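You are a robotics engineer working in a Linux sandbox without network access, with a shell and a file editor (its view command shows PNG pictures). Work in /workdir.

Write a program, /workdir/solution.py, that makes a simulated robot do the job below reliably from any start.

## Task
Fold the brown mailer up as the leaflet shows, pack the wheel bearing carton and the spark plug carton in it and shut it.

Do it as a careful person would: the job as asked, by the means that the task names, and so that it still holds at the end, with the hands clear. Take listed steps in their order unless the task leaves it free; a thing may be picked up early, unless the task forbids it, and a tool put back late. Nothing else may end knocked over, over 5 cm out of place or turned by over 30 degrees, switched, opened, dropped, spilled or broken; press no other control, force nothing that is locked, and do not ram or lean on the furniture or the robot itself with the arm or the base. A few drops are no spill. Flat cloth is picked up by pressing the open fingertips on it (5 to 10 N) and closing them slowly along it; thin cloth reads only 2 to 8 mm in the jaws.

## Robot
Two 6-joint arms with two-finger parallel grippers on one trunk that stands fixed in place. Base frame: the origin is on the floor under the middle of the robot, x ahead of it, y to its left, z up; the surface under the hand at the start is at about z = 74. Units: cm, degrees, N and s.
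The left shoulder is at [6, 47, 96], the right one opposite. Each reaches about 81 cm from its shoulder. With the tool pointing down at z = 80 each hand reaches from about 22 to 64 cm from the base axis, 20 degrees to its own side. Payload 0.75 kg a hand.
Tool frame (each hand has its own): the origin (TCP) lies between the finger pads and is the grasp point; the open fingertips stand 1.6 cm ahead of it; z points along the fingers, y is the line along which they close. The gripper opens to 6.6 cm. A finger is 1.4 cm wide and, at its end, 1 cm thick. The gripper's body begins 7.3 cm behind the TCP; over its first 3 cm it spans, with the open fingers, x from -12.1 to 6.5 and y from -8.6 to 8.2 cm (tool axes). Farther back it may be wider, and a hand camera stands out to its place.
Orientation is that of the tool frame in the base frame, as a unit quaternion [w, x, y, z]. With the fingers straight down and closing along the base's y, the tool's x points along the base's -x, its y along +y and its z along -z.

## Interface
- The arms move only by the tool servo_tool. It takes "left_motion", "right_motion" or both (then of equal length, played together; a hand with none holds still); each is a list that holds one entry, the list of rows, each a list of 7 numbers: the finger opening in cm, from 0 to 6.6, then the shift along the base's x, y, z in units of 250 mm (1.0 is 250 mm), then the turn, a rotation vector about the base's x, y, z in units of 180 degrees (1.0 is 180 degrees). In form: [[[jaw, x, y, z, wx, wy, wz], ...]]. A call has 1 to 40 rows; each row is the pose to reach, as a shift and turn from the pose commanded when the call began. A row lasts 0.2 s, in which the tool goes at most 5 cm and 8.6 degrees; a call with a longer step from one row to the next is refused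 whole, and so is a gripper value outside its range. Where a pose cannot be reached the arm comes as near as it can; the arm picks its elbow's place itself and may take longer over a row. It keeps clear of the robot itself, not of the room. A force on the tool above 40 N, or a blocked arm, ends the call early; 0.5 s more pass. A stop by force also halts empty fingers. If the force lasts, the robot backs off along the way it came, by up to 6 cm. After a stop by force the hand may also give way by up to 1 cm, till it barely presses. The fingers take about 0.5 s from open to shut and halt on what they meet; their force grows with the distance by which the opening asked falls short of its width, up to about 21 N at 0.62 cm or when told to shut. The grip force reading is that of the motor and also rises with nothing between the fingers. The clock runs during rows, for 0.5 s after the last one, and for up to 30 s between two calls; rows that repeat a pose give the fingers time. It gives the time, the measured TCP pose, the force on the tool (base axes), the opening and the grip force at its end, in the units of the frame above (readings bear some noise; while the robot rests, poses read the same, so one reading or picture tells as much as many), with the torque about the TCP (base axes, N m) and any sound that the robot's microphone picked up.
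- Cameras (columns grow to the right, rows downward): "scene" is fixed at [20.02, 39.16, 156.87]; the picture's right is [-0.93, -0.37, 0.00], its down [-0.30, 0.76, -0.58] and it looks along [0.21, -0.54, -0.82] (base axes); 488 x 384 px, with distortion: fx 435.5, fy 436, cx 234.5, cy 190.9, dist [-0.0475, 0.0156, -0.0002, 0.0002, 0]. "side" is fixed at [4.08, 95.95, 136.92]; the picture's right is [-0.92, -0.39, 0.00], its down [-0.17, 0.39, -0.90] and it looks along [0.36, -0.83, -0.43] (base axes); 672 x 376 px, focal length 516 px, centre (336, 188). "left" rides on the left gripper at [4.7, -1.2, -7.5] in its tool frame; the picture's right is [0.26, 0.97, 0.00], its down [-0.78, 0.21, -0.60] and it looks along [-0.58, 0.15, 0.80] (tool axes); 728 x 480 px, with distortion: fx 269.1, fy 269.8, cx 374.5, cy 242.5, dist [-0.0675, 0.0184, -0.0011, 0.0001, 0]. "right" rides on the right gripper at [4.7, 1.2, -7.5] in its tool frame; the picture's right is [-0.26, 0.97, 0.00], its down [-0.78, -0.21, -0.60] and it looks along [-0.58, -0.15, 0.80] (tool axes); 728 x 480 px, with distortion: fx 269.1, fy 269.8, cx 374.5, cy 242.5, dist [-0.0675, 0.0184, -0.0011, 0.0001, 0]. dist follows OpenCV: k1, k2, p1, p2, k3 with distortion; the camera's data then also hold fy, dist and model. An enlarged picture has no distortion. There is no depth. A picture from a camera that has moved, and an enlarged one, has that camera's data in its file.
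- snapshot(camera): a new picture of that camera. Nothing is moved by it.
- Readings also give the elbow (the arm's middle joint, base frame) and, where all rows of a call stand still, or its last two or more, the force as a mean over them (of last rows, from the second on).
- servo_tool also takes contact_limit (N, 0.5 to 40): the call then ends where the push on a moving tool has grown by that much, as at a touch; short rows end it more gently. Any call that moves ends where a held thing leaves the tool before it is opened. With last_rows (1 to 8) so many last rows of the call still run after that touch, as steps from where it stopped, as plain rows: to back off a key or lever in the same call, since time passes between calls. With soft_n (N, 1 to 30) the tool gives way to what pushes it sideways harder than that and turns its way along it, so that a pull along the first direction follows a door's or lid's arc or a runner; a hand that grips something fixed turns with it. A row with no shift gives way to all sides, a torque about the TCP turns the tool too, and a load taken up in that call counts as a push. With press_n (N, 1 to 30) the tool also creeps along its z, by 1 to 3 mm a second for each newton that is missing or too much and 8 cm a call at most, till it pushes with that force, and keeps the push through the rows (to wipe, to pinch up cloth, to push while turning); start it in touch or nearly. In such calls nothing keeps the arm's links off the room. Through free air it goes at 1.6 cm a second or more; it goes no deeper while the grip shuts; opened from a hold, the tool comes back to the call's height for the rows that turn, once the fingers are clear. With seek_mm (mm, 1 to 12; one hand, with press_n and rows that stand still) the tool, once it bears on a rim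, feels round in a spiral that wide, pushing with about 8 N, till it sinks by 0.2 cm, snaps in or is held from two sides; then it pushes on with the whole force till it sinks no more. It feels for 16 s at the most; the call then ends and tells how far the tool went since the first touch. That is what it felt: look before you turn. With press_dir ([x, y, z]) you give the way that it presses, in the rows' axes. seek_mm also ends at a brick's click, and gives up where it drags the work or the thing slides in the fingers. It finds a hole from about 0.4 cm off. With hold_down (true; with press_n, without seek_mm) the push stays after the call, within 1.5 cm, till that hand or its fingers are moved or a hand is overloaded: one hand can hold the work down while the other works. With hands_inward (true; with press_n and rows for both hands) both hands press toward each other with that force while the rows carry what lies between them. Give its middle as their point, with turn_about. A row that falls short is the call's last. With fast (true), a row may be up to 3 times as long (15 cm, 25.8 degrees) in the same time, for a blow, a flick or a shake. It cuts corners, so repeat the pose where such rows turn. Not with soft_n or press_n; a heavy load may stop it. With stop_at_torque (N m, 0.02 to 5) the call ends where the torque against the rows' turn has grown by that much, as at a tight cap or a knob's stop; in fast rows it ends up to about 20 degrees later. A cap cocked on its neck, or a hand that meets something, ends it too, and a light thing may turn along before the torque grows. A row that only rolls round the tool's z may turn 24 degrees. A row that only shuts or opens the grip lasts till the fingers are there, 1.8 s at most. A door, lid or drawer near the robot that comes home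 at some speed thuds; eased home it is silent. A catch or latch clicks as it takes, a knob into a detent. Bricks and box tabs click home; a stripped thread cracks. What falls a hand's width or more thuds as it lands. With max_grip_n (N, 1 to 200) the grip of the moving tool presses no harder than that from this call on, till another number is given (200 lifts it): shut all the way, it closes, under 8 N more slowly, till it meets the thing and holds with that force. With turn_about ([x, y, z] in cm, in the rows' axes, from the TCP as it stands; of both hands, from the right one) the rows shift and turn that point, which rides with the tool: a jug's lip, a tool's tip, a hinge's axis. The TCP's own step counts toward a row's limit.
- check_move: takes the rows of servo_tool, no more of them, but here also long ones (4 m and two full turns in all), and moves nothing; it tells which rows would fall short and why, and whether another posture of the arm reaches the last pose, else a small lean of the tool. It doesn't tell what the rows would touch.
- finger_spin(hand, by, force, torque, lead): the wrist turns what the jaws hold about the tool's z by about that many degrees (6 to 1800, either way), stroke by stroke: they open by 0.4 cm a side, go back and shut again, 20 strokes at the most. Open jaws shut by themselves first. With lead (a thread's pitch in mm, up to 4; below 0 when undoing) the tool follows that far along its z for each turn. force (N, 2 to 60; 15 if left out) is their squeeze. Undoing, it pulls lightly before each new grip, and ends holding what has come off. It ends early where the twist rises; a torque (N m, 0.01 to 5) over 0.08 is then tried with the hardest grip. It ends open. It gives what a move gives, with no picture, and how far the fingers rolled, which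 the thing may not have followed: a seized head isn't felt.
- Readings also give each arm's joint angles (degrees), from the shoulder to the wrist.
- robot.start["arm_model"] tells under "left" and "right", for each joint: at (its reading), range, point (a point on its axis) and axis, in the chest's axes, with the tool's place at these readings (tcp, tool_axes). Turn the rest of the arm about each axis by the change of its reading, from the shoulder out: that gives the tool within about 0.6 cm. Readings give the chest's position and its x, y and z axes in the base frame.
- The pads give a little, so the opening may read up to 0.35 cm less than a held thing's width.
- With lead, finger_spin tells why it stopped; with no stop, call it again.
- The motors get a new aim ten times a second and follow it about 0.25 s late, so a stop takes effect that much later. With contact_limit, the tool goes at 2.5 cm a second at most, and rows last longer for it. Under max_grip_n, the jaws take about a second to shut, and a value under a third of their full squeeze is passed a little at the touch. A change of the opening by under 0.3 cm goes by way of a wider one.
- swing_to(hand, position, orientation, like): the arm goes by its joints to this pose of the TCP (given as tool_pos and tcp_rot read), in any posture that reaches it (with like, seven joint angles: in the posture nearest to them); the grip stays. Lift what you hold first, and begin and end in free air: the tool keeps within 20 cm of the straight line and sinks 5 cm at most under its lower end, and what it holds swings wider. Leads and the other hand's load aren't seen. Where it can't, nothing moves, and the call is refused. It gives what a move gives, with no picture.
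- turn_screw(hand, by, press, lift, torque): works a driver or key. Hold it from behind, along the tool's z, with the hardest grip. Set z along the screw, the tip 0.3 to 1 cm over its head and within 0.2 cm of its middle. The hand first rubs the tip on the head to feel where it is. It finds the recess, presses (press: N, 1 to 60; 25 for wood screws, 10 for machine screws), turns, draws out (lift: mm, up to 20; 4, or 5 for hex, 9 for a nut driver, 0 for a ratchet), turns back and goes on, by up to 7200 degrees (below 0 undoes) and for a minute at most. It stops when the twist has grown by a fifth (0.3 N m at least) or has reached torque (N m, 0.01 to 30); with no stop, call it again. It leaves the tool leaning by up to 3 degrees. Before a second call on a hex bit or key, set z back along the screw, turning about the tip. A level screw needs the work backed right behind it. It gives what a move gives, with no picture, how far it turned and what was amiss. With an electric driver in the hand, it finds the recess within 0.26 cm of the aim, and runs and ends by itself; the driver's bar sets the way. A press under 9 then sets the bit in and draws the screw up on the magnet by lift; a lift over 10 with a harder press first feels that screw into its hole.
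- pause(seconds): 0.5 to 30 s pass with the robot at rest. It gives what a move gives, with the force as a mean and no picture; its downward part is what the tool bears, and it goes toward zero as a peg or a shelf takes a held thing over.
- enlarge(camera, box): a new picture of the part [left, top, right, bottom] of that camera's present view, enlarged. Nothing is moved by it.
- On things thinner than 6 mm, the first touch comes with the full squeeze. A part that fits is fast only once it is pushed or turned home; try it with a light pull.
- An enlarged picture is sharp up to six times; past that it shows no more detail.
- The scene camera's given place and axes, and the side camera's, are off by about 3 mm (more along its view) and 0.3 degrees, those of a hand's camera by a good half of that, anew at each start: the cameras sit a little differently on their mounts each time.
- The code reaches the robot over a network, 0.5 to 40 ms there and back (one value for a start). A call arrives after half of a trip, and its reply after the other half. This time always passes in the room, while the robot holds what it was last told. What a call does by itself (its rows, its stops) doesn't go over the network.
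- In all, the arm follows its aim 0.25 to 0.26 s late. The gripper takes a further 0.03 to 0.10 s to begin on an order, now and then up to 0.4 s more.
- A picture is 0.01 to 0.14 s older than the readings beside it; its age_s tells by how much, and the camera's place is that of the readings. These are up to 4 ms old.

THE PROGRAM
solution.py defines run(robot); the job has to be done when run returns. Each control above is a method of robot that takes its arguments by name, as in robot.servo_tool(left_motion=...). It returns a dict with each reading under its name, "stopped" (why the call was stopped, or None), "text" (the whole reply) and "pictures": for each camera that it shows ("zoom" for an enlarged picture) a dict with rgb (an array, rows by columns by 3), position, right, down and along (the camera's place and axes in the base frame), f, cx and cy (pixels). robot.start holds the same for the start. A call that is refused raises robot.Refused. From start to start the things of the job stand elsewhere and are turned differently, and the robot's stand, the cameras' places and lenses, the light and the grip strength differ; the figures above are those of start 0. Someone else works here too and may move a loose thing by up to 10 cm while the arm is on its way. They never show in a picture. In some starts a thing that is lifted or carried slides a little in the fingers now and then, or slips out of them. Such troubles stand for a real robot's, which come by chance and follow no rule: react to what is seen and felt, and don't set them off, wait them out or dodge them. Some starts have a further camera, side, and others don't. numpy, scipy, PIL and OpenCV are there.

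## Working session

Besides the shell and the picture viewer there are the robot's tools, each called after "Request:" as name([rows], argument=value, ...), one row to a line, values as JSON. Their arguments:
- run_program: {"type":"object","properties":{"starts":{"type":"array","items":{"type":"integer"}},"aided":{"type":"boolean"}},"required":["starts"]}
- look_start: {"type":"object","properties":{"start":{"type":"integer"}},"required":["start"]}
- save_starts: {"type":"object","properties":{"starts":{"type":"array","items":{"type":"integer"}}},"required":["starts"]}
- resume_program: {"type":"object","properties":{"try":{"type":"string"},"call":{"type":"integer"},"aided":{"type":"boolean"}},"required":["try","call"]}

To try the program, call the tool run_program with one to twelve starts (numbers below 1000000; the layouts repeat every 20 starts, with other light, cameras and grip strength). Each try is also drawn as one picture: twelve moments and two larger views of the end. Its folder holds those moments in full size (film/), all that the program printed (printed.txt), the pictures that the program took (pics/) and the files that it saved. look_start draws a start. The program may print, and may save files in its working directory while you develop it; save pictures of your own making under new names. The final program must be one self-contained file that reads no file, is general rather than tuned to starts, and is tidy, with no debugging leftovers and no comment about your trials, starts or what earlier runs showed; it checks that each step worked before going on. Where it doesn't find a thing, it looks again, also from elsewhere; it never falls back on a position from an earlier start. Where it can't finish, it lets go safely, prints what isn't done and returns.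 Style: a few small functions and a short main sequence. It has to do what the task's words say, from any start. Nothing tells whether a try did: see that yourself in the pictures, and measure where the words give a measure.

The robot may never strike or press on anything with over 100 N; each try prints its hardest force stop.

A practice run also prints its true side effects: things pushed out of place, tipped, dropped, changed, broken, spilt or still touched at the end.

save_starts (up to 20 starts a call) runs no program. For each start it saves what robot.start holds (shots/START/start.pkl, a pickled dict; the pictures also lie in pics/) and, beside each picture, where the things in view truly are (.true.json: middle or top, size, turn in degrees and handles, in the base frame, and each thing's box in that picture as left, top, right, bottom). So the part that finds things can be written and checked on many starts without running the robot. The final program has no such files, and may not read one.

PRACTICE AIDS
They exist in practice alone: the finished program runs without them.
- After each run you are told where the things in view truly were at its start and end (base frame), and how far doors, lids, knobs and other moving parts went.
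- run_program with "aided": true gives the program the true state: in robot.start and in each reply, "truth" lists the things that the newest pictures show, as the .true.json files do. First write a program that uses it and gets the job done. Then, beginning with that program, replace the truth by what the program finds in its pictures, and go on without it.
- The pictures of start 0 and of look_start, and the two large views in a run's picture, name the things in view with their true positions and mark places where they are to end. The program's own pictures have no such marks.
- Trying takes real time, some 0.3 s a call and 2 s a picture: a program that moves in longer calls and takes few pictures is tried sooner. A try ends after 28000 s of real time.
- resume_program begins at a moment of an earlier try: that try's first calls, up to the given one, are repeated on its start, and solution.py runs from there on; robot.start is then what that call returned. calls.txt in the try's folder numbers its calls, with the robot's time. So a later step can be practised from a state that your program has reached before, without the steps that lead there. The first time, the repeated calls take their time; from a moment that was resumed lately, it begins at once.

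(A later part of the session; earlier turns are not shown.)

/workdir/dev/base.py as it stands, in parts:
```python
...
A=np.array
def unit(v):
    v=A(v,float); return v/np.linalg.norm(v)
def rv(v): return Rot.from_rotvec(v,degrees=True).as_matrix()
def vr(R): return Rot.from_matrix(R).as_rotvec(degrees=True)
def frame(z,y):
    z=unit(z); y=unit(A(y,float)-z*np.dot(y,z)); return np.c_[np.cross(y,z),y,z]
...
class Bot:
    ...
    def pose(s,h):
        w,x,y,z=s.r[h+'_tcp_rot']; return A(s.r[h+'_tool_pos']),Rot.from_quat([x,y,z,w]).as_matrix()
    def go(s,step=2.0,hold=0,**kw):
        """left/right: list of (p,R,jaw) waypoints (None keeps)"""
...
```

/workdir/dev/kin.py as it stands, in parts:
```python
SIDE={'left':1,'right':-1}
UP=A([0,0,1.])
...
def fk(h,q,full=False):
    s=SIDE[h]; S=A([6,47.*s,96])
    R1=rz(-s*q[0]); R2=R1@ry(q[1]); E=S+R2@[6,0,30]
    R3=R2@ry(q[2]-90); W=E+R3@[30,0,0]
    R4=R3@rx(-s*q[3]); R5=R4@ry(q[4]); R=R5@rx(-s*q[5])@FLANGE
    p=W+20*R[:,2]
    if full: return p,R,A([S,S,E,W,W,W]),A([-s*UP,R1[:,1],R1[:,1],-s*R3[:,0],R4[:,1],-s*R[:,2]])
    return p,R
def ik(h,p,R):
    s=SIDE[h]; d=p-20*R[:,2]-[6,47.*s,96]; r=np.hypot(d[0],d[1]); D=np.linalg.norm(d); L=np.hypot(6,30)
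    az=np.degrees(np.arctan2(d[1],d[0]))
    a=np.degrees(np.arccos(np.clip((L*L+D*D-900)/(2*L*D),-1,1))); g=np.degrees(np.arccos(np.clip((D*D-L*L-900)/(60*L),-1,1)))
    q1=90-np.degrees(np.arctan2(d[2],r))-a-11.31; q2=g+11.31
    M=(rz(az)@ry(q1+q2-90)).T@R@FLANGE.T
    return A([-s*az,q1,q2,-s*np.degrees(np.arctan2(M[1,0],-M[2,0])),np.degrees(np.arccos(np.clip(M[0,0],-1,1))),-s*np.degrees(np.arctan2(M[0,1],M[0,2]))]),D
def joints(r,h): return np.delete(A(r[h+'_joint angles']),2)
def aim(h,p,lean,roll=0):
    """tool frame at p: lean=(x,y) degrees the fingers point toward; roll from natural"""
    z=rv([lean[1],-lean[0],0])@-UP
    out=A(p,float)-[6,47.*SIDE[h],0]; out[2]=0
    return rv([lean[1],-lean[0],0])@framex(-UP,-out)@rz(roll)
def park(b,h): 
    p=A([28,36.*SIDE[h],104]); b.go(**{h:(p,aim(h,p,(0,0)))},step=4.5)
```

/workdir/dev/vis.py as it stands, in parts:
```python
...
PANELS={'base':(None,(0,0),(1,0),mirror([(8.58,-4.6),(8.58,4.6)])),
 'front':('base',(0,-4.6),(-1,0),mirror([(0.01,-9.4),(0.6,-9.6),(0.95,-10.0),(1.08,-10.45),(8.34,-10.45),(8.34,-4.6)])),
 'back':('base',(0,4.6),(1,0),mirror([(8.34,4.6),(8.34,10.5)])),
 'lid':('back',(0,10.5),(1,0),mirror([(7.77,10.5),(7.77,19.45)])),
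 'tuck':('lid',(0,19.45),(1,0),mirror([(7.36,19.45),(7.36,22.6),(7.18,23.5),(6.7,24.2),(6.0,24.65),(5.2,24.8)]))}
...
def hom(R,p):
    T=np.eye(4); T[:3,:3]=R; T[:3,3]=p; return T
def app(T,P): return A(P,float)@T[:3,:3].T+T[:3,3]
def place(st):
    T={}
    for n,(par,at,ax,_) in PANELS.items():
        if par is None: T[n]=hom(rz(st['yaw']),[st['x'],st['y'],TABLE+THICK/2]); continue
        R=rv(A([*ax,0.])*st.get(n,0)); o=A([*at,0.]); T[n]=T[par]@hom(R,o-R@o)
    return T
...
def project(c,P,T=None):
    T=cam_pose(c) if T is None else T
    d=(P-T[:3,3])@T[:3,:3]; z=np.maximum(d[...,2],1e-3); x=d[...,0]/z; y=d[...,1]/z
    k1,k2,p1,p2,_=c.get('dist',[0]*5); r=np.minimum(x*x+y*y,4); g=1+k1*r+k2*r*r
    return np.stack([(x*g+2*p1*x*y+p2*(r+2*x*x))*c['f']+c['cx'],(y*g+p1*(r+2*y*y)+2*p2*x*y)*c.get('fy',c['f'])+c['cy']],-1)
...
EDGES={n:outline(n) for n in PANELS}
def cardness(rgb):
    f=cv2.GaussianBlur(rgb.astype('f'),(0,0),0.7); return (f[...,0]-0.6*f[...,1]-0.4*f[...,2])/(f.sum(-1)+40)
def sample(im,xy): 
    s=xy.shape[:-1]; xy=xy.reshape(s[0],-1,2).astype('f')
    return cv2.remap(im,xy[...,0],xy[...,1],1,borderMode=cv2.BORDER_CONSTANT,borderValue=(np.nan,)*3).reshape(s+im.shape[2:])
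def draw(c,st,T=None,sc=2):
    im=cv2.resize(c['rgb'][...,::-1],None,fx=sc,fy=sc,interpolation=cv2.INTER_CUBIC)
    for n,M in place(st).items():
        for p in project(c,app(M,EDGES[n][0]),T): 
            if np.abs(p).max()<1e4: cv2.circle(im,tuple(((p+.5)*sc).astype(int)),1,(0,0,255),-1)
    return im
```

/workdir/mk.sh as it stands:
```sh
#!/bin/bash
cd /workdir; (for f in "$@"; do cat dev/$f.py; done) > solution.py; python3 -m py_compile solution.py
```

View /workdir/pics/m.png

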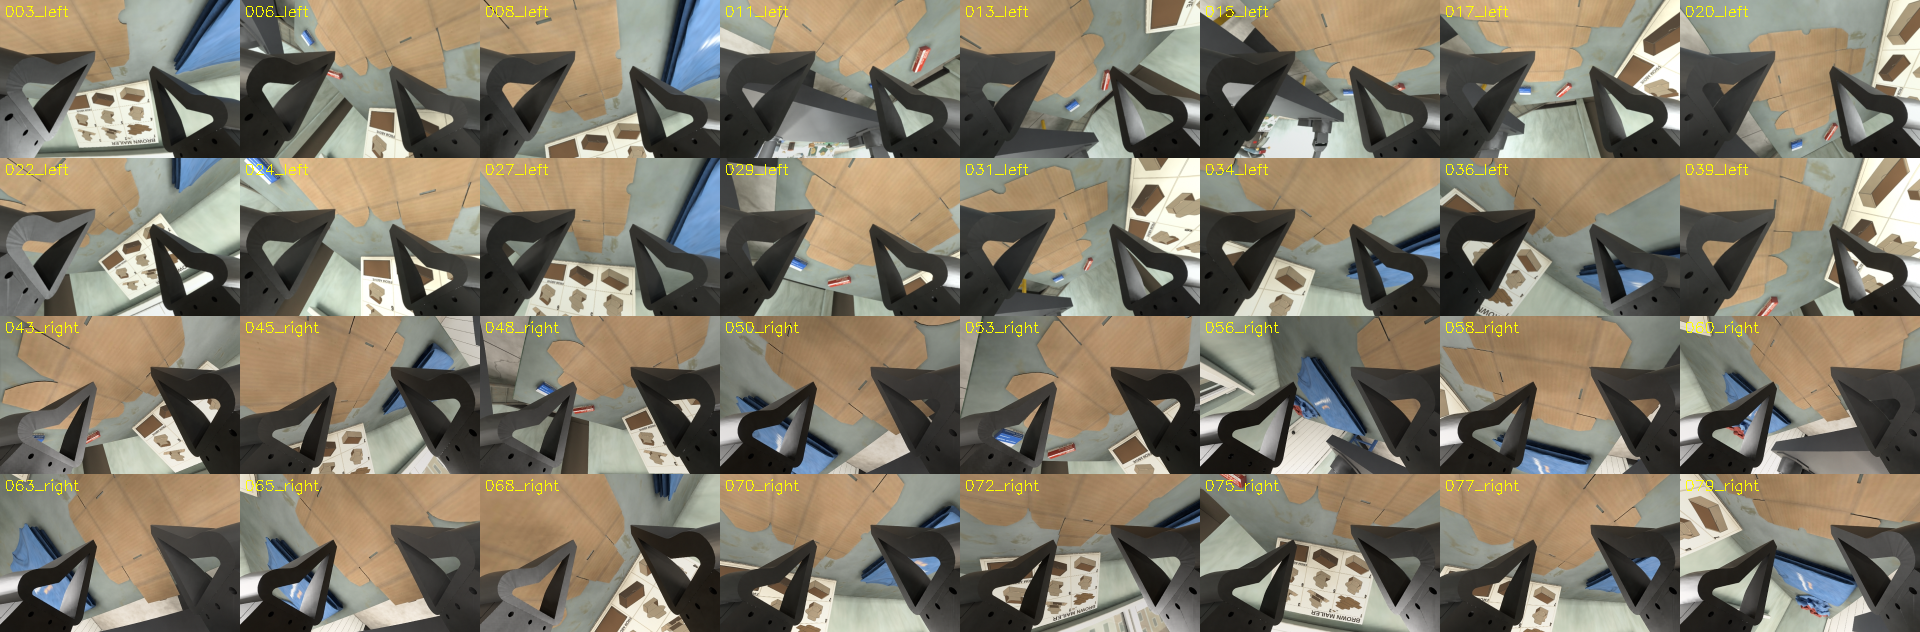

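```bash
cd /workdir; cat >> dev/vis.py <<'E'
from scipy.optimize import least_squares
FINGER=A([(sx*x,y,z) for sx in(-1,1) for x,y,z in((.5,0,1.6),(.5,.13,1.6),(2.1,.45,-3.6),(2.1,2.55,-3.6),(2.9,.6,-5.3),(2.9,2.8,-5.3),(2.3,.6,-7.0),(2.3,2.8,-7.0))])
def mount(h):
    s=SIDE[h]; x=unit([.256*s,.9667,0]); z=unit([-.5765,.153*s,.8025]); return hom(frame(z,np.cross(z,x)),[4.7,-1.25*s,-7.56])
def finger_mask(c,h,jaw):
    m=np.zeros(c['rgb'].shape[:2],np.uint8)
    for s in(-1,1):
        P=(FINGER+[0,jaw/2,0])*[1,s,1]; P=P[P[:,2]>-6]
        P=np.concatenate([a+(P-a)*t for a in P for t in(0,.33,.66)])
        cv2.fillConvexPoly(m,cv2.convexHull(project(c,P,mount(h)).astype(np.int32)),1)
    return cv2.dilate(m,np.ones((9,9),np.uint8))>0
def silhouette(c,T,st):
    """model edge points on the outer contour: panel, local point, pixel, outward normal"""
    H,W=c['rgb'].shape[:2]; m=np.zeros((2*H,2*W),np.uint8); M=place(st); out=[]
    for n in PANELS:
        poly=A(PANELS[n][3],float); Q=np.concatenate([poly+(np.roll(poly,-1,0)-poly)*t for t in np.arange(6)/6],1).reshape(-1,2)
        P=app(M[n],np.c_[Q,Q[:,0]*0]); P=P[(P-T[:3,3])@T[:3,2]>1]
        if len(P)>2: cv2.fillPoly(m,[np.round((project(c,P,T)+.25)*2*8).astype(np.int32)],1,shift=3)
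    m=m.astype('f')
    for n in PANELS:
        P,D=EDGES[n]; best=None
        for side in(-1,1):
            L=P+[0,0,side*THICK/2]; a=project(c,app(M[n],L),T)
            if best is None:
                d=project(c,app(M[n],L+D*.05),T)-a; d/=np.linalg.norm(d,axis=1)[:,None]+1e-9; N=np.c_[d[:,1],-d[:,0]]
                o=project(c,app(M[n],L+np.c_[D[:,1],-D[:,0],D[:,2]]*.05),T)-a; N*=np.sign((o*N).sum(1))[:,None]
                best=(L,a)
            else:
                k=((a-best[1])*N).sum(1)[:,None]>0; L=np.where(k,L,best[0]); a=np.where(k,a,best[1])
        e=sample(m,np.nan_to_num((a[:,None]+N[:,None]*A([2,4,6])[:,None]+.25)*2)).max(1)
        ok=(e==0)&((app(M[n],L)-T[:3,3])@T[:3,2]>3)
        out+=[(n,L[ok],a[ok],N[ok])]
    return out
def match(v,T,st,reach):
    res=[]; t=np.arange(-reach-3,reach+3.1,1.0)
    for n,L,a,N in silhouette(v['pic'],T,st):
        if not len(L): continue
        pr=sample(v['card'],a[:,None]+N[:,None]*t[:,None])
        g=(pr[:,1:-5]+pr[:,2:-4]-pr[:,4:-2]-pr[:,5:-1])/2
        g=np.nan_to_num(g); i=np.argmax(g*(1-.4*(t[3:-3]/reach)**2),1); k=np.arange(len(i)); j=np.clip(i,1,g.shape[1]-2)
        den=g[k,j-1]-2*g[k,j]+g[k,j+1]; off=t[3:-3][j]+np.clip((g[k,j-1]-g[k,j+1])/2/np.minimum(den,-1e-6),-1,1)
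        ok=(g[k,i]>.025)&(i==j)&np.isfinite(pr[:,len(t)//2])
        if ok.any(): res.append((n,L[ok],(a+N*off[:,None])[ok],N[ok]))
    return res
def view(pic,h=None,jaw=0):
    card=cardness(pic['rgb'])
    if h: card[finger_mask(pic,h,jaw)]=np.nan
    return dict(pic=pic,card=card,h=h)
def fit(views,model,x,sigma,reaches=(30,20,12,6,3)):
    x=A(x,float); x0=x.copy()
    for reach in reaches:
        st,Ts=model(x); ms=[match(v,T,st,reach) for v,T in zip(views,Ts)]
        def resid(x):
            st,Ts=model(x); M=place(st); r=[np.zeros(0)]
            for v,T,m in zip(views,Ts,ms):
                if m: r.append(((project(v['pic'],np.concatenate([app(M[n],L) for n,L,_,_ in m]),T)-np.concatenate([k[2] for k in m]))*np.concatenate([k[3] for k in m])).sum(1))
            return np.concatenate(r)
        r=resid(x); J=np.stack([(resid(x+d*sigma*1e-3)-r)*1e3 for d in np.eye(len(x))],1); dx=np.zeros(len(x))
        for it in range(12):
            sc=max(reach/6,.6)*max(1,3-it*.4); w=.15/(1+((r+J@dx)/sc)**2)/max(1,sc)**2
            Hs=J.T*w@J+np.eye(len(x)); dx=-np.linalg.solve(Hs,J.T@(w*r)+(x-x0)/sigma)
        x=x+dx*sigma
    r=resid(x)
    return x,dict(n=len(r),inl=int((abs(r)<1).sum()),rms=np.sqrt(np.mean(np.minimum(r*r,1))) if len(r) else 9,sd=np.sqrt(np.diag(np.linalg.inv(Hs)))*sigma)
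def true_state(tr):
    m=tr['brown mailer']; yaw=np.radians(m['yaw']); 
    names={'front wall':'front','back wall':'back','lid':'lid','tuck flap':'tuck'}
    for s,k in(('left','L'),('right','R')): names.update({f'{s} {a}':b+k for a,b in(('outer wall','outer'),('wall top','top'),('inner wall','inner'),('front ear','fear'),('back ear','bear'),('lid wing','wing'))})
    st=dict(x=m['centre'][0],y=m['centre'][1],yaw=m['yaw']); piv=[]
    for n,t in tr.items():
        k=names.get(n[13:])
        if k: st[k]=t['now']; piv.append((k,t['pivot']))
    mid={'front':(0,-4.6),'back':(0,4.6),'lid':(0,10.5),'tuck':(0,19.46)}
    for s,k in((1,'R'),(-1,'L')): mid.update({'outer'+k:(8.58*s,0),'top'+k:(14.47*s,0),'inner'+k:(14.96*s,0),'fear'+k:(8.34*s,-7.59),'bear'+k:(8.34*s,7.6),'wing'+k:(7.77*s,14.88)})
    def f(x):
        M=place({**st,'x':x[0],'y':x[1],'yaw':x[2]}); return np.r_[x[0]-st['x'],x[1]-st['y'],(x[2]-st['yaw'])*.1,np.ravel([app(M[k],[*mid[k],0])[:2]-p[:2] for k,p in piv])]
    x=least_squares(f,[st['x'],st['y'],st['yaw']],loss='cauchy',f_scale=.1).x
    st.update(x=x[0],y=x[1],yaw=x[2]); return st
E
cat > t.py <<'E'
import sys,time
for f in ('base','kin','vis'): exec(open(f'dev/{f}.py').read())
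out={}
for run in ('005_start18','005_start4'):
    tr,data=pickle.load(open(f'runs/{run}/cal.pkl','rb')); st=true_state(tr); ims=[];out[run]=[]
    for d in data:
        h=d['h']; b=Bot(type('R',(),{'start':d['r']})); p,R=b.pose(h); v=view(d['pic'],h,6.6)
        mod=lambda x:(st,[hom(rv(x[3:])@R,p+x[:3])@mount(h)])
        t=time.time();x,i=fit([v],mod,np.zeros(6),A([.8]*3+[4]*3))
        print(h[0],joints(d['r'],h).round(),x,i['n'],i['inl'],'%.2f'%i['rms'],'%.2f %.2f'%(i['sd'][:3].max(),i['sd'][3:].max()))
        im=draw(d['pic'],st,mod(x)[1][0],1); im[np.isnan(v['card'])]//=2; ims.append(im); out[run].append((d,x,i))
    cv2.imwrite('pics/m.png',np.vstack([np.hstack([ims[k] for k in r]) for r in((0,7),(17,26))]))
    print(time.time()-t)
pickle.dump(out,open('calfit.pkl','wb'))
E
python3 t.py
```

```text
l [ 65.  28. 103. -44.  42.  58.] [-0.41 -0.26  0.09  0.4   0.12 -2.28] 117 115 0.35 0.19 0.50
l [ 46.  48.  58.  34.  67. -28.] [-0.05  0.03  0.32 -1.59 -1.69 -2.08] 103 102 0.25 0.32 0.67
l [ 63.  39.  76. -11.  72.  27.] [-0.35 -0.35  0.24 -0.93  0.58 -2.8 ] 176 166 0.35 0.07 0.21
l [  64.   42.   58.    7.   72. -100.] [-0.01 -0.16  0.37 -1.28  0.04 -2.69] 117 117 0.29 0.31 0.94
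l [ 66.  42.  65. -16.  49. -72.] [-0.2   0.08  0.35 -0.46 -0.6  -2.83] 90 88 0.34 0.30 1.10
l [ 59.  33.  88.  28.  54. -94.] [ 0.06 -0.18  0.27 -1.92 -0.9  -2.21] 108 106 0.31 0.21 0.56
l [ 60.  44.  54.  -1.  68. -51.] [-0.18 -0.06  0.38 -0.66 -0.54 -2.83] 129 128 0.28 0.20 0.55
l [ 72.  29.  87. -26.  68. -40.] [-0.28 -0.24  0.23 -0.08  0.89 -2.67] 200 199 0.31 0.09 0.24
l [ 72.  29.  89. -38.  21.  40.] [-0.35  0.05  0.24  0.08 -1.59 -2.16] 110 106 0.28 0.28 0.69
l [ 69.  35.  81. -16.  24.  58.] [-0.19 -0.13  0.36  0.11 -1.28 -2.35] 61 56 0.36 0.39 1.15
l [ 75.  35.  78. -35.  73.  28.] [-0.48 -0.19  0.11  0.4   0.79 -2.48] 166 159 0.36 0.13 0.32
l [ 46.  55.  42.  27.  80. -96.] [ 0.05 -0.05  0.25 -1.67 -1.13 -2.36] 132 132 0.23 0.21 0.49
l [40. 29. 90. 34. 48. 29.] [-0.22 -0.1   0.25 -1.1  -2.19 -2.12] 166 162 0.39 0.09 0.27
l [ 69.  23. 108. -26.  23.  40.] [-0.37 -0.21  0.3  -0.16 -0.93 -2.33] 158 146 0.40 0.11 0.23
l [49. 36. 68.  9. 63. 54.] [-0.41 -0.16  0.31 -0.88 -1.38 -2.67] 153 147 0.36 0.17 0.39
l [57. 49. 57. 10. 52.  2.] [-0.28 -0.01  0.4  -1.   -1.28 -2.52] 97 93 0.28 0.19 0.69
r [62. 28. 94. -0. 57. 16.] [-0.36  0.67 -0.25  0.72 -2.62  2.87] 177 170 0.37 0.06 0.23
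r [ 58.  43.  60. -13.  50.  93.] [-0.73  0.88  0.17  0.12 -3.25  2.67] 98 97 0.33 0.29 0.82
r [ 59.  53.  53. -10.  75. -67.] [-0.29  0.65 -0.16  0.33 -2.36  2.88] 105 98 0.35 0.19 0.42
r [ 66.  44.  72. -20.  45. -55.] [-0.57  0.78 -0.    0.27 -2.09  3.64] 101 98 0.33 0.15 0.55
r [ 61.  50.  59. -32.  71.  67.] [-0.55  0.97 -0.06 -0.04 -2.23  3.33] 104 100 0.34 0.21 0.57
r [ 72.  33.  95. -36.  46. 128.] [-0.74  1.1  -0.13  0.44 -1.82  3.86] 132 124 0.35 0.18 0.33
r [58. 51. 46.  1. 78. 88.] [-0.39  0.74 -0.27  0.47 -2.97  2.22] 149 145 0.32 0.12 0.36
r [ 65.  43.  63.   8.  56. -29.] [-0.46  0.53 -0.2   0.67 -2.69  2.48] 112 108 0.33 0.18 0.61
r [ 66.  53.  56. -35.  78. -19.] [-0.52  0.89 -0.06  0.12 -1.68  3.37] 142 137 0.33 0.12 0.35
r [44. 27. 92. 24. 30.  4.] [-0.58  0.54 -0.09 -0.51 -3.79  2.05] 143 137 0.32 0.15 0.44
r [65. 50. 61. -5. 63. -1.] [-0.43  0.59 -0.17  0.61 -2.46  2.88] 84 81 0.32 0.19 0.68
r [ 57.  17. 115.  34.  24. -13.] [-0.46  0.54 -0.21  0.23 -3.62  2.46] 154 147 0.36 0.11 0.26
r [ 49.  44.  64.  27.  52. -69.] [-0.43  0.36 -0.4  -0.08 -3.26  1.77] 125 124 0.31 0.17 0.41
r [ 76.  40.  71. -25.  50.  41.] [-0.9   0.87 -0.03  0.6  -2.47  3.36] 149 143 0.35 0.22 0.48
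r [ 71.  29.  88. -18.  71. 104.] [-0.35  1.01 -0.3   0.61 -2.12  3.22] 133 130 0.27 0.20 0.47
r [ 72.  39.  81. -23.  59. -54.] [-0.46  0.81 -0.09  0.5  -1.72  3.42] 107 103 0.31 0.12 0.47
0.39657163619995117
l [ 53.  26. 108. -48.  34.  63.] [ 0.05 -0.09  0.13  1.05  0.23 -2.01] 75 72 0.30 0.36 1.19
l [ 36.  50.  53.  33.  73. -26.] [ 0.12 -0.03 -0.03 -0.94 -1.27 -2.29] 118 117 0.29 0.15 0.50
l [ 53.  37.  82. -13.  67.  30.] [ 0.07 -0.19  0.08  0.19  0.6  -2.48] 115 112 0.27 0.26 0.61
l [  54.   37.   66.    8.   69. -101.] [-0.03 -0.03  0.04 -0.54 -0.31 -2.54] 121 119 0.30 0.16 0.40
l [ 57.  37.  74. -12.  42. -74.] [-0.09  0.01 -0.02  0.54 -0.68 -2.43] 106 105 0.22 0.37 0.81
l [ 48.  32.  90.  29.  56. -95.] [ 0.06 -0.13  0.03 -1.05 -0.79 -2.5 ] 130 118 0.43 0.12 0.37
l [ 51.  40.  62.   2.  63. -52.] [ 0.06 -0.07  0.01  0.06 -0.42 -2.69] 142 138 0.30 0.24 0.54
l [ 61.  24.  97. -28.  59. -36.] [ 0.   -0.19 -0.02  0.72  0.53 -2.32] 201 198 0.27 0.10 0.23
l [ 65.  27.  90. -38.  64.  33.] [ 0.06 -0.11  0.05  1.2   0.48 -2.12] 126 125 0.25 0.22 0.55
l [48. 47. 61. 14. 52. -1.] [ 0.11 -0.06  0.09  0.16 -0.85 -2.4 ] 109 107 0.29 0.17 0.50
l [42. 30. 84.  6. 59. 21.] [ 0.14 -0.09  0.02 -0.01 -0.39 -2.6 ] 110 110 0.26 0.26 0.59
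l [ 59.  46.  61.   1.  72. -16.] [ 0.11 -0.1   0.09 -0.24  0.16 -2.67] 120 117 0.35 0.12 0.39
l [ 39.  31.  85.   1.  39. -84.] [-0.16 -0.13 -0.02  0.64 -0.75 -2.33] 201 195 0.29 0.11 0.29
l [ 51.  51.  58. -12.  70.  81.] [ 0.02  0.02  0.06  0.18  0.31 -2.54] 97 90 0.39 0.20 0.70
l [ 49.  26. 105. -20.  26.  90.] [ 0.04 -0.05  0.09  0.95 -0.41 -2.13] 115 112 0.30 0.24 0.83
l [ 54.  59.  41. -28.  76. -32.] [-0.04 -0.17 -0.01  0.97  0.67 -2.27] 134 131 0.28 0.12 0.53
r [ 67.  45.  70. -30.  53. 118.] [ 0.   -0.05 -0.14  1.51  0.97 -2.34] 146 142 0.35 0.07 0.25
r [54. 31. 93. 29. 33. -6.] [ 0.33  0.08  0.17  1.04  0.84 -3.05] 110 110 0.22 0.14 0.31
r [ 66.  42.  61. -17.  80. 100.] [-0.12  0.16 -0.28  1.17  0.26 -2.08] 140 137 0.27 0.14 0.43
r [ 68.  58.  45. -20.  74. -62.] [-0.33  0.06 -0.31  1.62  0.67 -2.  ] 109 107 0.30 0.09 0.43
r [62. 38. 84. -9. 46. 99.] [ 0.1   0.04 -0.06  1.15  0.61 -2.77] 125 120 0.34 0.06 0.27
r [  53.   57.   45.    6.   31. -100.] [-0.17  0.09  0.02  0.86  1.41 -1.4 ] 21 21 0.14 0.68 2.55
r [ 65.  53.  55. -15.  70. -38.] [-0.3   0.14 -0.27  1.6   0.35 -2.31] 120 116 0.33 0.06 0.25
r [ 56.  29.  88.  -5.  41. -89.] [-0.22  0.1  -0.05  1.69  1.03 -2.51] 127 114 0.38 0.17 0.52
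r [ 68.  47.  60. -28.  65. -77.] [-0.28 -0.02 -0.37  1.78  1.11 -1.72] 97 92 0.29 0.30 0.69
r [ 68.  44.  73. -29.  52. -61.] [-0.33 -0.03 -0.29  1.7   0.99 -2.04] 105 99 0.33 0.10 0.57
r [ 57.  51.  69. -13.  22.  95.] [ 0.18 -0.25  0.1   1.78  1.14 -2.29] 100 98 0.27 0.19 0.64
r [61. 53. 42. -4. 73. 18.] [-0.09  0.26 -0.09  1.37  0.59 -2.19] 121 118 0.29 0.18 0.53
r [ 56.  39.  85. -33.  24.  47.] [-0.03 -0.04  0.03  2.    1.09 -2.13] 119 118 0.28 0.13 0.45
r [ 57.  50.  48. -27.  76.  38.] [-0.12  0.17 -0.28  1.88  0.33 -1.57] 96 93 0.33 0.24 0.58
r [59. 39. 75. -4. 53. 12.] [-0.04  0.23 -0.02  1.53  0.59 -2.66] 123 122 0.24 0.15 0.32
r [ 69.  56.  50. -27.  54. -20.] [-0.23  0.01 -0.27  1.87  1.19 -1.8 ] 82 79 0.33 0.25 0.96
0.38857150077819824
```

View /workdir/pics/m.png

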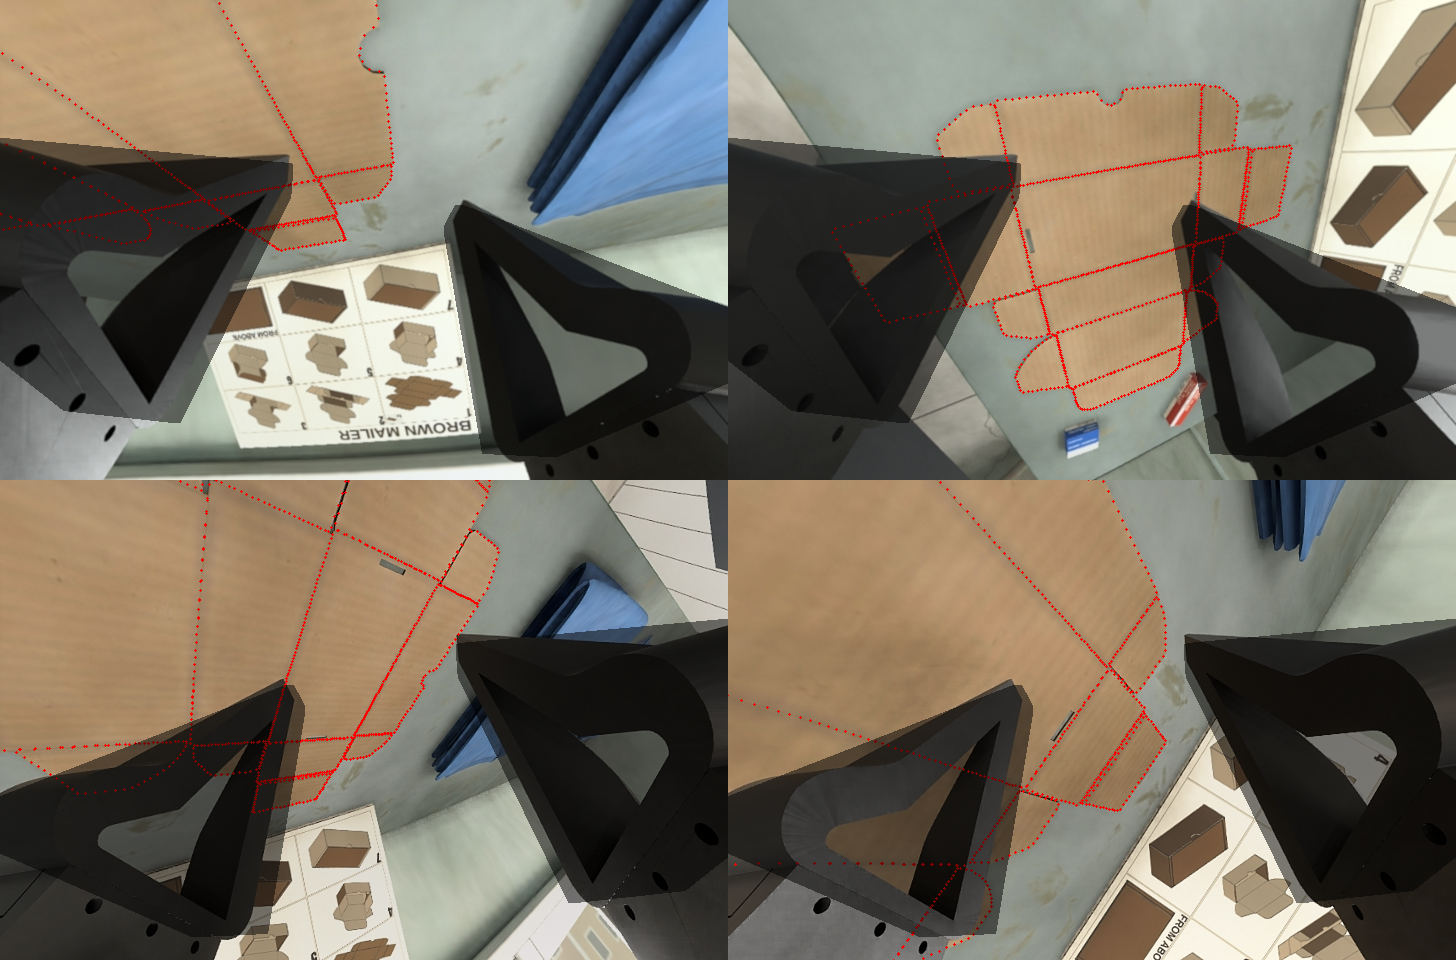

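```bash
cd /workdir; cat > t.py <<'E'
import sys,time
for f in ('base','kin','vis'): exec(open(f'dev/{f}.py').read())
out=pickle.load(open('calfit.pkl','rb'))
for run in out:
    tr,data=pickle.load(open(f'runs/{run}/cal.pkl','rb')); st=true_state(tr)
    for h in SIDE:
        D=[(d,x) for d,x,i in out[run] if d['h']==h]; vs=[view(d['pic'],h,6.6) for d,x in D]
        Ps=[Bot(type('R',(),{'start':d['r']})).pose(h) for d,x in D]; Q=[ik(h,*P)[0] for P in Ps]
        for name,sg in (('offs+cam',[3]*6+[.2]*3+[.3]*3+[1e-3]*3+[1e-3]*6),('+sag',[3]*6+[.2]*3+[.3]*3+[2]*3+[1e-3]*6),('+tool',[3]*6+[.2]*3+[.3]*3+[2]*3+[1]*3+[3]*3)):
            def tool(x,q):
                p,R,pt,ax=fk(h,q,True); g=lambda j,P:np.cross(P-pt[j],-UP)@ax[j]
                c=p-12*R[:,2]; sag=A([0,x[12]*g(1,c)/50,x[13]*g(2,c)/35,x[14]*g(3,c)/8,x[14]*g(4,c)/8,0])
                p,R=fk(h,q+x[:6]+sag); return hom(R,p)@hom(rv(x[18:21]),x[15:18])
            mod=lambda x:(st,[tool(x,q)@mount(h)@hom(rv(x[9:12]),x[6:9]) for q in Q])
            def f(x): 
                o=[]
                for T,(p,R),(d,e) in zip(mod(x)[1],Ps,D):
                    T=T@np.linalg.inv(mount(h)); o+=[(T[:3,3]-p-e[:3])/.1,vr(T[:3,:3]@(rv(e[3:])@R).T)/.3]
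                return np.r_[np.ravel(o),x/sg]
            r=least_squares(f,np.zeros(21),x_scale=sg,loss='soft_l1'); e=r.fun[:-21].reshape(-1,6)
            print(run,h,name,r.x,'\n    res',e.std(0)*A([.1]*3+[.3]*3))
E
python3 t.py
```

```text
005_start18 left offs+cam [ 0.12 -0.19  0.1   0.53 -0.66 -2.82  0.01 -0.06 -0.25 -0.25 -0.05 -0.02  0.    0.    0.    0.   -0.   -0.   -0.   -0.    0.  ] 
    res [0.08 0.1  0.05 0.17 0.14 0.17]
005_start18 left +sag [ 0.13 -0.22 -0.36  0.53 -0.69 -2.83  0.01 -0.1  -0.19 -0.25 -0.05 -0.01 -0.1   0.65  0.29  0.   -0.   -0.   -0.   -0.    0.  ] 
    res [0.08 0.09 0.06 0.18 0.14 0.15]
005_start18 left +tool [ 0.13 -0.19 -0.36  0.53 -0.67 -1.42  0.   -0.   -0.01 -0.   -0.01  0.01 -0.1   0.61  0.29  0.16 -0.03 -0.12 -0.01 -0.28  1.41] 
    res [0.08 0.09 0.06 0.18 0.14 0.16]
005_start18 right offs+cam [ 1.28  0.14  0.33 -2.15 -1.92 -0.6   0.02 -0.16 -0.1  -0.25  0.1   0.06 -0.   -0.   -0.    0.    0.   -0.   -0.   -0.   -0.  ] 
    res [0.07 0.12 0.06 0.19 0.22 0.15]
005_start18 right +sag [ 1.29  0.06  0.56 -2.16 -1.92 -0.59  0.02 -0.15 -0.11 -0.25  0.1   0.06  0.09 -0.31 -0.01  0.    0.   -0.   -0.   -0.   -0.  ] 
    res [0.07 0.12 0.06 0.18 0.22 0.15]
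005_start18 right +tool [ 1.28  0.08  0.57 -2.16 -1.9  -0.3   0.   -0.   -0.   -0.    0.   -0.    0.09 -0.35 -0.    0.15  0.07 -0.03 -0.05 -0.3  -0.3 ] 
    res [0.07 0.12 0.06 0.19 0.22 0.14]
005_start4 left offs+cam [-0.05  0.17 -0.19  0.22 -0.03 -2.69 -0.01  0.11 -0.04 -0.07 -0.01  0.02  0.    0.    0.   -0.    0.   -0.   -0.   -0.    0.  ] 
    res [0.05 0.05 0.05 0.11 0.08 0.1 ]
005_start4 left +sag [-0.05  0.23 -0.78  0.25 -0.06 -2.72  0.    0.1  -0.01 -0.06  0.02  0.04 -0.13  0.81  0.1  -0.    0.   -0.   -0.   -0.    0.  ] 
    res [0.05 0.04 0.04 0.11 0.09 0.1 ]
005_start4 left +tool [-0.05  0.26 -0.79  0.25 -0.07 -1.36  0.    0.   -0.   -0.   -0.01  0.01 -0.14  0.82  0.08 -0.07  0.02 -0.08 -0.05 -0.05  1.36] 
    res [0.05 0.04 0.04 0.11 0.09 0.1 ]
005_start4 right offs+cam [-0.22 -0.18  0.61  1.04 -0.92  1.98  0.13  0.06  0.04 -0.24 -0.01 -0.01  0.    0.   -0.   -0.    0.   -0.    0.   -0.    0.  ] 
    res [0.07 0.08 0.05 0.28 0.13 0.12]
005_start4 right +sag [-0.21 -0.67  0.67  1.04 -0.92  1.99  0.12  0.04  0.07 -0.24 -0.01 -0.01  0.39 -0.01 -0.02 -0.    0.    0.    0.   -0.    0.  ] 
    res [0.07 0.08 0.05 0.27 0.14 0.13]
005_start4 right +tool [-0.21 -0.68  0.66  1.04 -0.91  0.99  0.    0.    0.   -0.   -0.    0.01  0.39  0.   -0.02 -0.13  0.09  0.02  0.09 -0.24  0.99] 
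    res [0.07 0.08 0.05 0.27 0.14 0.12]
```

```bash
cd /workdir; cat > t.py <<'E'
import sys,time
for f in ('base','kin','vis'): exec(open(f'dev/{f}.py').read())
for run in ('005_start18','005_start4'):
    tr,data=pickle.load(open(f'runs/{run}/cal.pkl','rb'))
    for h in SIDE:
        D=[d for d in data if d['h']==h]; prev=None; X=[];Y=[]
        for d in D:
            P=Bot(type('R',(),{'start':d['r']})).pose(h); q=ik(h,*P)[0]; c=ik(h,*d['cmd'])[0]
            if prev is not None:
                p0,R0=prev; p1,R1=d['cmd']; c9=ik(h,p1+(p0-p1)*.15,rv(vr(R0@R1.T)*.15)@R1)[0]
                X.append(c-c9);Y.append(q-c)
                if run=='005_start4' and h=='left': print((c-c9).round(1),q-c,P[0]-d['cmd'][0],d['r'][h+'_force'])
            prev=d['cmd']
        X=A(X);Y=A(Y)
        print(run,h,'pos',A([np.median(Y[X[:,j]>.5,j]) for j in range(6)]),'neg',A([np.median(Y[X[:,j]<-.5,j]) for j in range(6)]))
E
python3 t.py
```

```text
005_start18 left pos [-0.57 -0.76  0.33  0.12  2.24 -1.8 ] neg [-0.1   1.72  1.94  2.3  -0.24 -0.22]
005_start18 right pos [-0.45 -0.77 -0.54 -0.76 -0.64  0.28] neg [ 0.28  1.8   1.59  1.06  0.32 -0.4 ]
[ -1.4   8.1 -15.    5.1  12.1  -2.4] [-0.13 -1.22  2.48  0.51 -0.75  0.02] [-0.4   0.34 -0.02] [-17.1, 11.6, 0.4]
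[ 2.7  0.1  1.6 -5.8  3.2  8.7] [-0.28  0.96  0.79  1.02 -0.92 -0.59] [-0.35  0.26 -1.24] [10.2, -12.7, -6.1]
[ -0.3   2.8  -6.5   4.5   5.3 -20.2] [-0.25  0.55 -1.61  0.36  3.12  0.17] [-0.16  0.33  0.25] [-10.7, 13.8, -1.6]
[ 0.5  0.6  0.5 -5.4 -3.5  6.7] [-0.55  0.21 -1.65  2.83  3.39 -2.54] [-0.04  0.36  0.19] [2.2, -2.8, 4.0]
[-1.6 -0.5  2.4  5.1  3.  -2.7] [ 0.08  2.47 -1.84 -0.62  2.19  1.08] [-0.21  0.05 -1.25] [10.3, -12.1, -5.2]
[ 0.6  2.8 -6.4 -4.4  3.1  6.1] [-0.56 -0.17  0.04  1.66  1.24 -0.99] [-0.21  0.36  0.03] [-11.8, 15.1, -1.7]
[ 1.7 -1.9  4.7 -4.3  0.5  3.1] [-0.66  1.81 -1.38  2.29  0.89 -2.06] [-0.01  0.01 -1.02] [7.0, -11.3, -4.0]
[ 0.6  1.3 -2.1 -1.   1.8  9.8] [-0.26 -1.26  1.08  1.1  -0.79 -1.44] [-0.25  0.23  0.29] [-5.7, 12.9, -0.3]
[-2.3  4.6 -6.3  8.8  1.1 -5.5] [-0.11 -1.21  2.13  0.46 -0.57 -0.3 ] [-0.36  0.45  0.08] [-12.4, 15.2, 1.2]
[-1.3 -2.4  2.5 -0.9  1.9  3.1] [-0.02  1.31  0.59  1.01 -0.89 -0.83] [-0.32 -0.08 -1.39] [11.7, -9.9, -2.5]
[ 2.6  3.6 -5.3 -1.   2.7 -5.8] [-0.64 -0.98  1.56  1.46 -0.3  -0.63] [-0.13  0.47  0.15] [-10.4, 16.5, 0.4]
[ -4.1  -1.5   2.    5.1  -5.  -14.8] [-0.29  2.67 -2.39  1.26  3.97 -1.1 ] [-0.22  0.2  -1.74] [12.9, -11.0, -3.2]
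[-0.4  3.9 -5.8  5.3  4.6 18.7] [ 0.25 -1.27  2.2  -0.78 -1.03  0.04] [-0.25  0.29  0.18] [-14.4, 16.8, 1.0]
[-0.5 -3.   5.7 -2.1 -6.3  1.9] [ 0.47  1.28  0.18 -1.28  0.63  1.48] [-0.47  0.3  -1.24] [8.2, -10.9, -5.6]
[  1.1   5.7  -9.7  -4.3   4.3 -17.6] [-0.39 -0.49  0.37  1.6   0.77 -0.51] [-0.27  0.32  0.04] [-15.6, 22.5, 0.0]
005_start4 left pos [-0.55 -0.98 -1.38  0.41 -0.57 -0.91] neg [-0.06  1.81  1.32  1.46  3.39 -0.3 ]
005_start4 right pos [-0.41 -0.57  0.37  1.11 -0.59 -0.42] neg [-0.06  1.85  0.47  1.03  0.07 -0.74]
```

```bash
cd /workdir; cat > dev/e3.py <<'E'
def run(robot):
    b=Bot(robot); out=[]; rng=np.random.default_rng(0)
    for h in SIDE:
        s=SIDE[h]; park(b,'right' if h=='left' else 'left')
        for p,lean in (([33,0,86],(0,-10*s)),([35,12*s,86],(10,-45*s)),([33,-4*s,86],(25,-30*s))):
            R=aim(h,p,lean); b.go(**{h:(p,R,0)},step=4); q0=ik(h,A(p),R)[0]; q=q0.copy()
            sg=rng.choice([-1,1],6); sg[2]=-sg[1]
            for k,d in enumerate((2,4,4,3,2,1,0,-2,-4,-3,-2,-1,0,2)):
                qn=q0+d*sg*A([1,1,1.5,2,2,2]); b.go(**{h:[fk(h,q+(qn-q)*t) for t in(.33,.66,1)]},hold=8 if k==2 else 0); q=qn
                out.append((h,q,ik(h,*b.pose(h))[0],A(b.r[h+'_force']),A(b.r[h+'_torque']),d*sg,b.r['t']))
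    pickle.dump(out,open('fr.pkl','wb'))
E
./mk.sh base kin e3
```

```text
(no output)
```

Request:
run_program(starts=[4])

```text
start 4: the program ran to its end; ended at 122 s after 92 calls; force stops 0; side effects: none; picture: runs/006_start4/film.png
truly, at the start (base frame, cm): brown mailer middle [40.0, 5.6, 74.1], turned 175.0 degrees; wheel bearing carton middle [29.5, -22.6, 74.8], turned -13.0 degrees; brown mailer inside top [39.9, 5.2, 74.2], turned 175.0 degrees; spark plug carton middle [45.3, -25.4, 75.0], turned -125.0 degrees; brown mailer right front ear middle [30.4, 13.9, 74.1], turned to -0.0 degrees (shut 90.0, open 0.0); brown mailer right outer wall middle [28.5, 6.7, 74.1], turned to -0.0 degrees (shut 90.0, open 0.0); brown mailer front wall middle [40.7, 13.1, 74.1], turned to 0.0 degrees (shut 90.0, open 0.0); brown mailer right wall top middle [25.3, 7.0, 74.1], turned to -0.0 degrees (shut 90.0, open 0.0); brown mailer right inner wall middle [22.2, 7.3, 74.1], turned to -0.0 degrees (shut 90.0, open 0.0); brown mailer right back ear middle [29.0, -0.8, 74.1], turned to 0.0 degrees (shut 90.0, open 0.0); brown mailer back wall middle [39.3, -1.9, 74.1], turned to -0.0 degrees (shut 90.0, open 0.0); brown mailer left front ear middle [50.9, 12.0, 74.1], turned to -0.0 degrees (shut 90.0, open 0.0); brown mailer left outer wall middle [51.5, 4.6, 74.1], turned to -0.0 degrees (shut 90.0, open 0.0); brown mailer tuck flap middle [37.9, -16.4, 74.1], turned to -0.0 degrees (shut 90.0, open 0.0); brown mailer right lid wing middle [28.7, -8.4, 74.1], turned to 0.0 degrees (shut 90.0, open 0.0); brown mailer left back ear middle [49.6, -2.7, 74.1], turned to 0.0 degrees (shut 90.0, open 0.0)
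truly, at the end (base frame, cm): brown mailer middle [40.0, 5.6, 74.1], turned 175.0 degrees; wheel bearing carton middle [29.5, -22.6, 74.8], turned -13.0 degrees; brown mailer inside top [39.9, 5.2, 74.2], turned 175.0 degrees; spark plug carton middle [45.3, -25.4, 75.0], turned -125.0 degrees; brown mailer right outer wall middle [28.5, 6.7, 74.1], turned to -0.0 degrees (shut 90.0, open 0.0); brown mailer right back ear middle [29.0, -0.8, 74.1], turned to 0.0 degrees (shut 90.0, open 0.0); brown mailer right wall top middle [25.3, 7.0, 74.1], turned to -0.0 degrees (shut 90.0, open 0.0); brown mailer right inner wall middle [22.2, 7.3, 74.1], turned to -0.0 degrees (shut 90.0, open 0.0); brown mailer right front ear middle [30.4, 13.9, 74.1], turned to -0.0 degrees (shut 90.0, open 0.0); brown mailer back wall middle [39.3, -1.9, 74.1], turned to -0.0 degrees (shut 90.0, open 0.0); brown mailer right lid wing middle [28.7, -8.4, 74.1], turned to 0.0 degrees (shut 90.0, open 0.0); brown mailer front wall middle [40.7, 13.1, 74.1], turned to 0.0 degrees (shut 90.0, open 0.0); brown mailer lid middle [38.6, -9.3, 74.1], turned to -0.0 degrees (shut 90.0, open 0.0); brown mailer left back ear middle [49.6, -2.7, 74.1], turned to 0.0 degrees (shut 90.0, open 0.0); brown mailer left outer wall middle [51.5, 4.6, 74.1], turned to -0.0 degrees (shut 90.0, open 0.0); brown mailer tuck flap middle [37.9, -16.4, 74.1], turned to -0.0 degrees (shut 90.0, open 0.0)
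truly, parts that move: brown mailer right front ear turns from 90 (shut) to 0 (open) degrees: -0 at the start, -0 to -0 on the way, -0 at the end; brown mailer right outer wall turns from 90 (shut) to 0 (open) degrees: -0 at the start, -0 to -0 on the way, -0 at the end; brown mailer front wall turns from 90 (shut) to 0 (open) degrees: 0 at the start, 0 to 0 on the way, 0 at the end; brown mailer right wall top turns from 90 (shut) to 0 (open) degrees: -0 at the start, -0 to -0 on the way, -0 at the end; brown mailer right inner wall turns from 90 (shut) to 0 (open) degrees: -0 at the start, -0 to -0 on the way, -0 at the end; brown mailer right back ear turns from 90 (shut) to 0 (open) degrees: 0 at the start, 0 to 0 on the way, 0 at the end; brown mailer back wall turns from 90 (shut) to 0 (open) degrees: -0 at the start, -0 to -0 on the way, -0 at the end; brown mailer left front ear turns from 90 (shut) to 0 (open) degrees: -0 at the start, -0 to -0 on the way, -0 at the end
```

```bash
cd /workdir; python3 -c "
import pickle,numpy as np,glob
np.set_printoptions(precision=2,suppress=True,linewidth=200)
o=pickle.load(open(glob.glob('runs/006*/fr.pkl')[0],'rb'))
for k in range(6):
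    g=o[k*14:k*14+14]; print(g[0][0],g[0][1].round(),g[0][5]/2)
    E=np.array([r[2]-r[1] for r in g])
    if k in (0,4): print(E.T)
    up=E[[1,2,13]].mean(0);dn=E[[6,7,8]].mean(0); print(' mid',(up+dn)/2,'half',(dn-up)/2*g[0][5]/2)
"
```

```text
left [60. 40. 70.  2. 57. -8.] [ 1.  1. -1. -1. -1. -1.]
[[-0.57 -0.5  -0.46 -0.21 -0.31 -0.05 -0.32 -0.14 -0.23 -0.52 -0.35 -0.41 -0.46 -0.67]
 [-0.92 -0.73 -0.73  0.35  1.29  1.75  1.55  1.37  1.44  0.46 -0.57 -0.71 -0.66 -0.87]
 [ 1.29  0.99  1.04  0.44  0.28  0.18  0.52  0.54  0.39  0.8   0.7   1.02  0.95  1.36]
 [ 1.46  1.67  1.52  1.08  1.24  0.8   1.35  0.73  0.53  0.94  0.76  1.15  1.07  1.66]
 [ 0.5   0.75  0.39 -0.14  0.08 -0.03 -0.25 -0.34 -0.35  0.6   0.65  0.53  0.68  0.35]
 [-0.66 -1.26 -1.31 -1.12 -1.43 -0.82 -1.22 -0.99 -0.85 -0.58 -0.09 -0.38 -0.58 -1.17]]
 mid [-0.39  0.34  0.81  1.24  0.09 -1.13] half [ 0.16  1.12  0.32  0.37  0.41 -0.11]
left [ 37.  14. 127.  94.  31. -87.] [-1. -1.  1.  1.  1.  1.]
 mid [-0.56 -0.1   0.3  -1.1   1.24  1.29] half [ 0.21  0.79  0.39 -0.07  0.51  0.01]
left [ 67.  33.  90. -25.  24.  32.] [ 1.  1. -1.  1.  1.  1.]
 mid [-0.42  0.25  0.77  3.77 -0.37 -3.97] half [ 0.01  1.17  0.58  2.    0.29 -1.75]
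right [60. 40. 70. 10. 65. -8.] [ 1.  1. -1.  1.  1. -1.]
 mid [-0.41  0.56  0.98  1.07 -0.27 -0.95] half [0.1  1.24 0.46 0.31 0.22 0.48]
right [ 37.  18. 121.  86.  31. -87.] [-1.  1. -1. -1.  1.  1.]
[[-0.24 -0.27 -0.29 -0.62 -0.74 -0.67 -0.55 -0.75 -0.7  -0.33 -0.62 -0.31 -0.45 -0.34]
 [-0.28 -0.65 -0.63  0.34  1.35  1.34  1.59  1.4   1.1   0.08 -0.76 -0.91 -0.92 -0.75]
 [ 0.82  0.93  0.8   0.17  0.22  0.25 -0.08  0.2  -0.04  0.96  0.84  0.99  0.94  0.89]
 [ 0.19  0.64  0.48  0.54  0.28  0.07  0.02  0.21 -2.3  -0.15 -0.47  0.02 -0.44  0.38]
 [ 0.65  0.79  0.81  1.41  1.51  1.46  1.43  1.56  1.58  0.77  1.07  0.92  0.9   0.72]
 [-0.33 -0.95 -0.78 -0.44 -0.21 -0.17 -0.17 -0.36  2.05 -0.15 -0.19 -0.19  0.05 -0.57]]
 mid [-0.48  0.34  0.45 -0.1   1.15 -0.13] half [0.19 1.02 0.42 0.59 0.38 0.64]
right [ 67.  29.  96. -25.  16.  32.] [ 1. -1.  1.  1. -1.  1.]
 mid [-0.31  0.43  0.99  2.63 -0.76 -2.8 ] half [ 0.09  1.21  0.23  0.3   0.14 -0.04]
```

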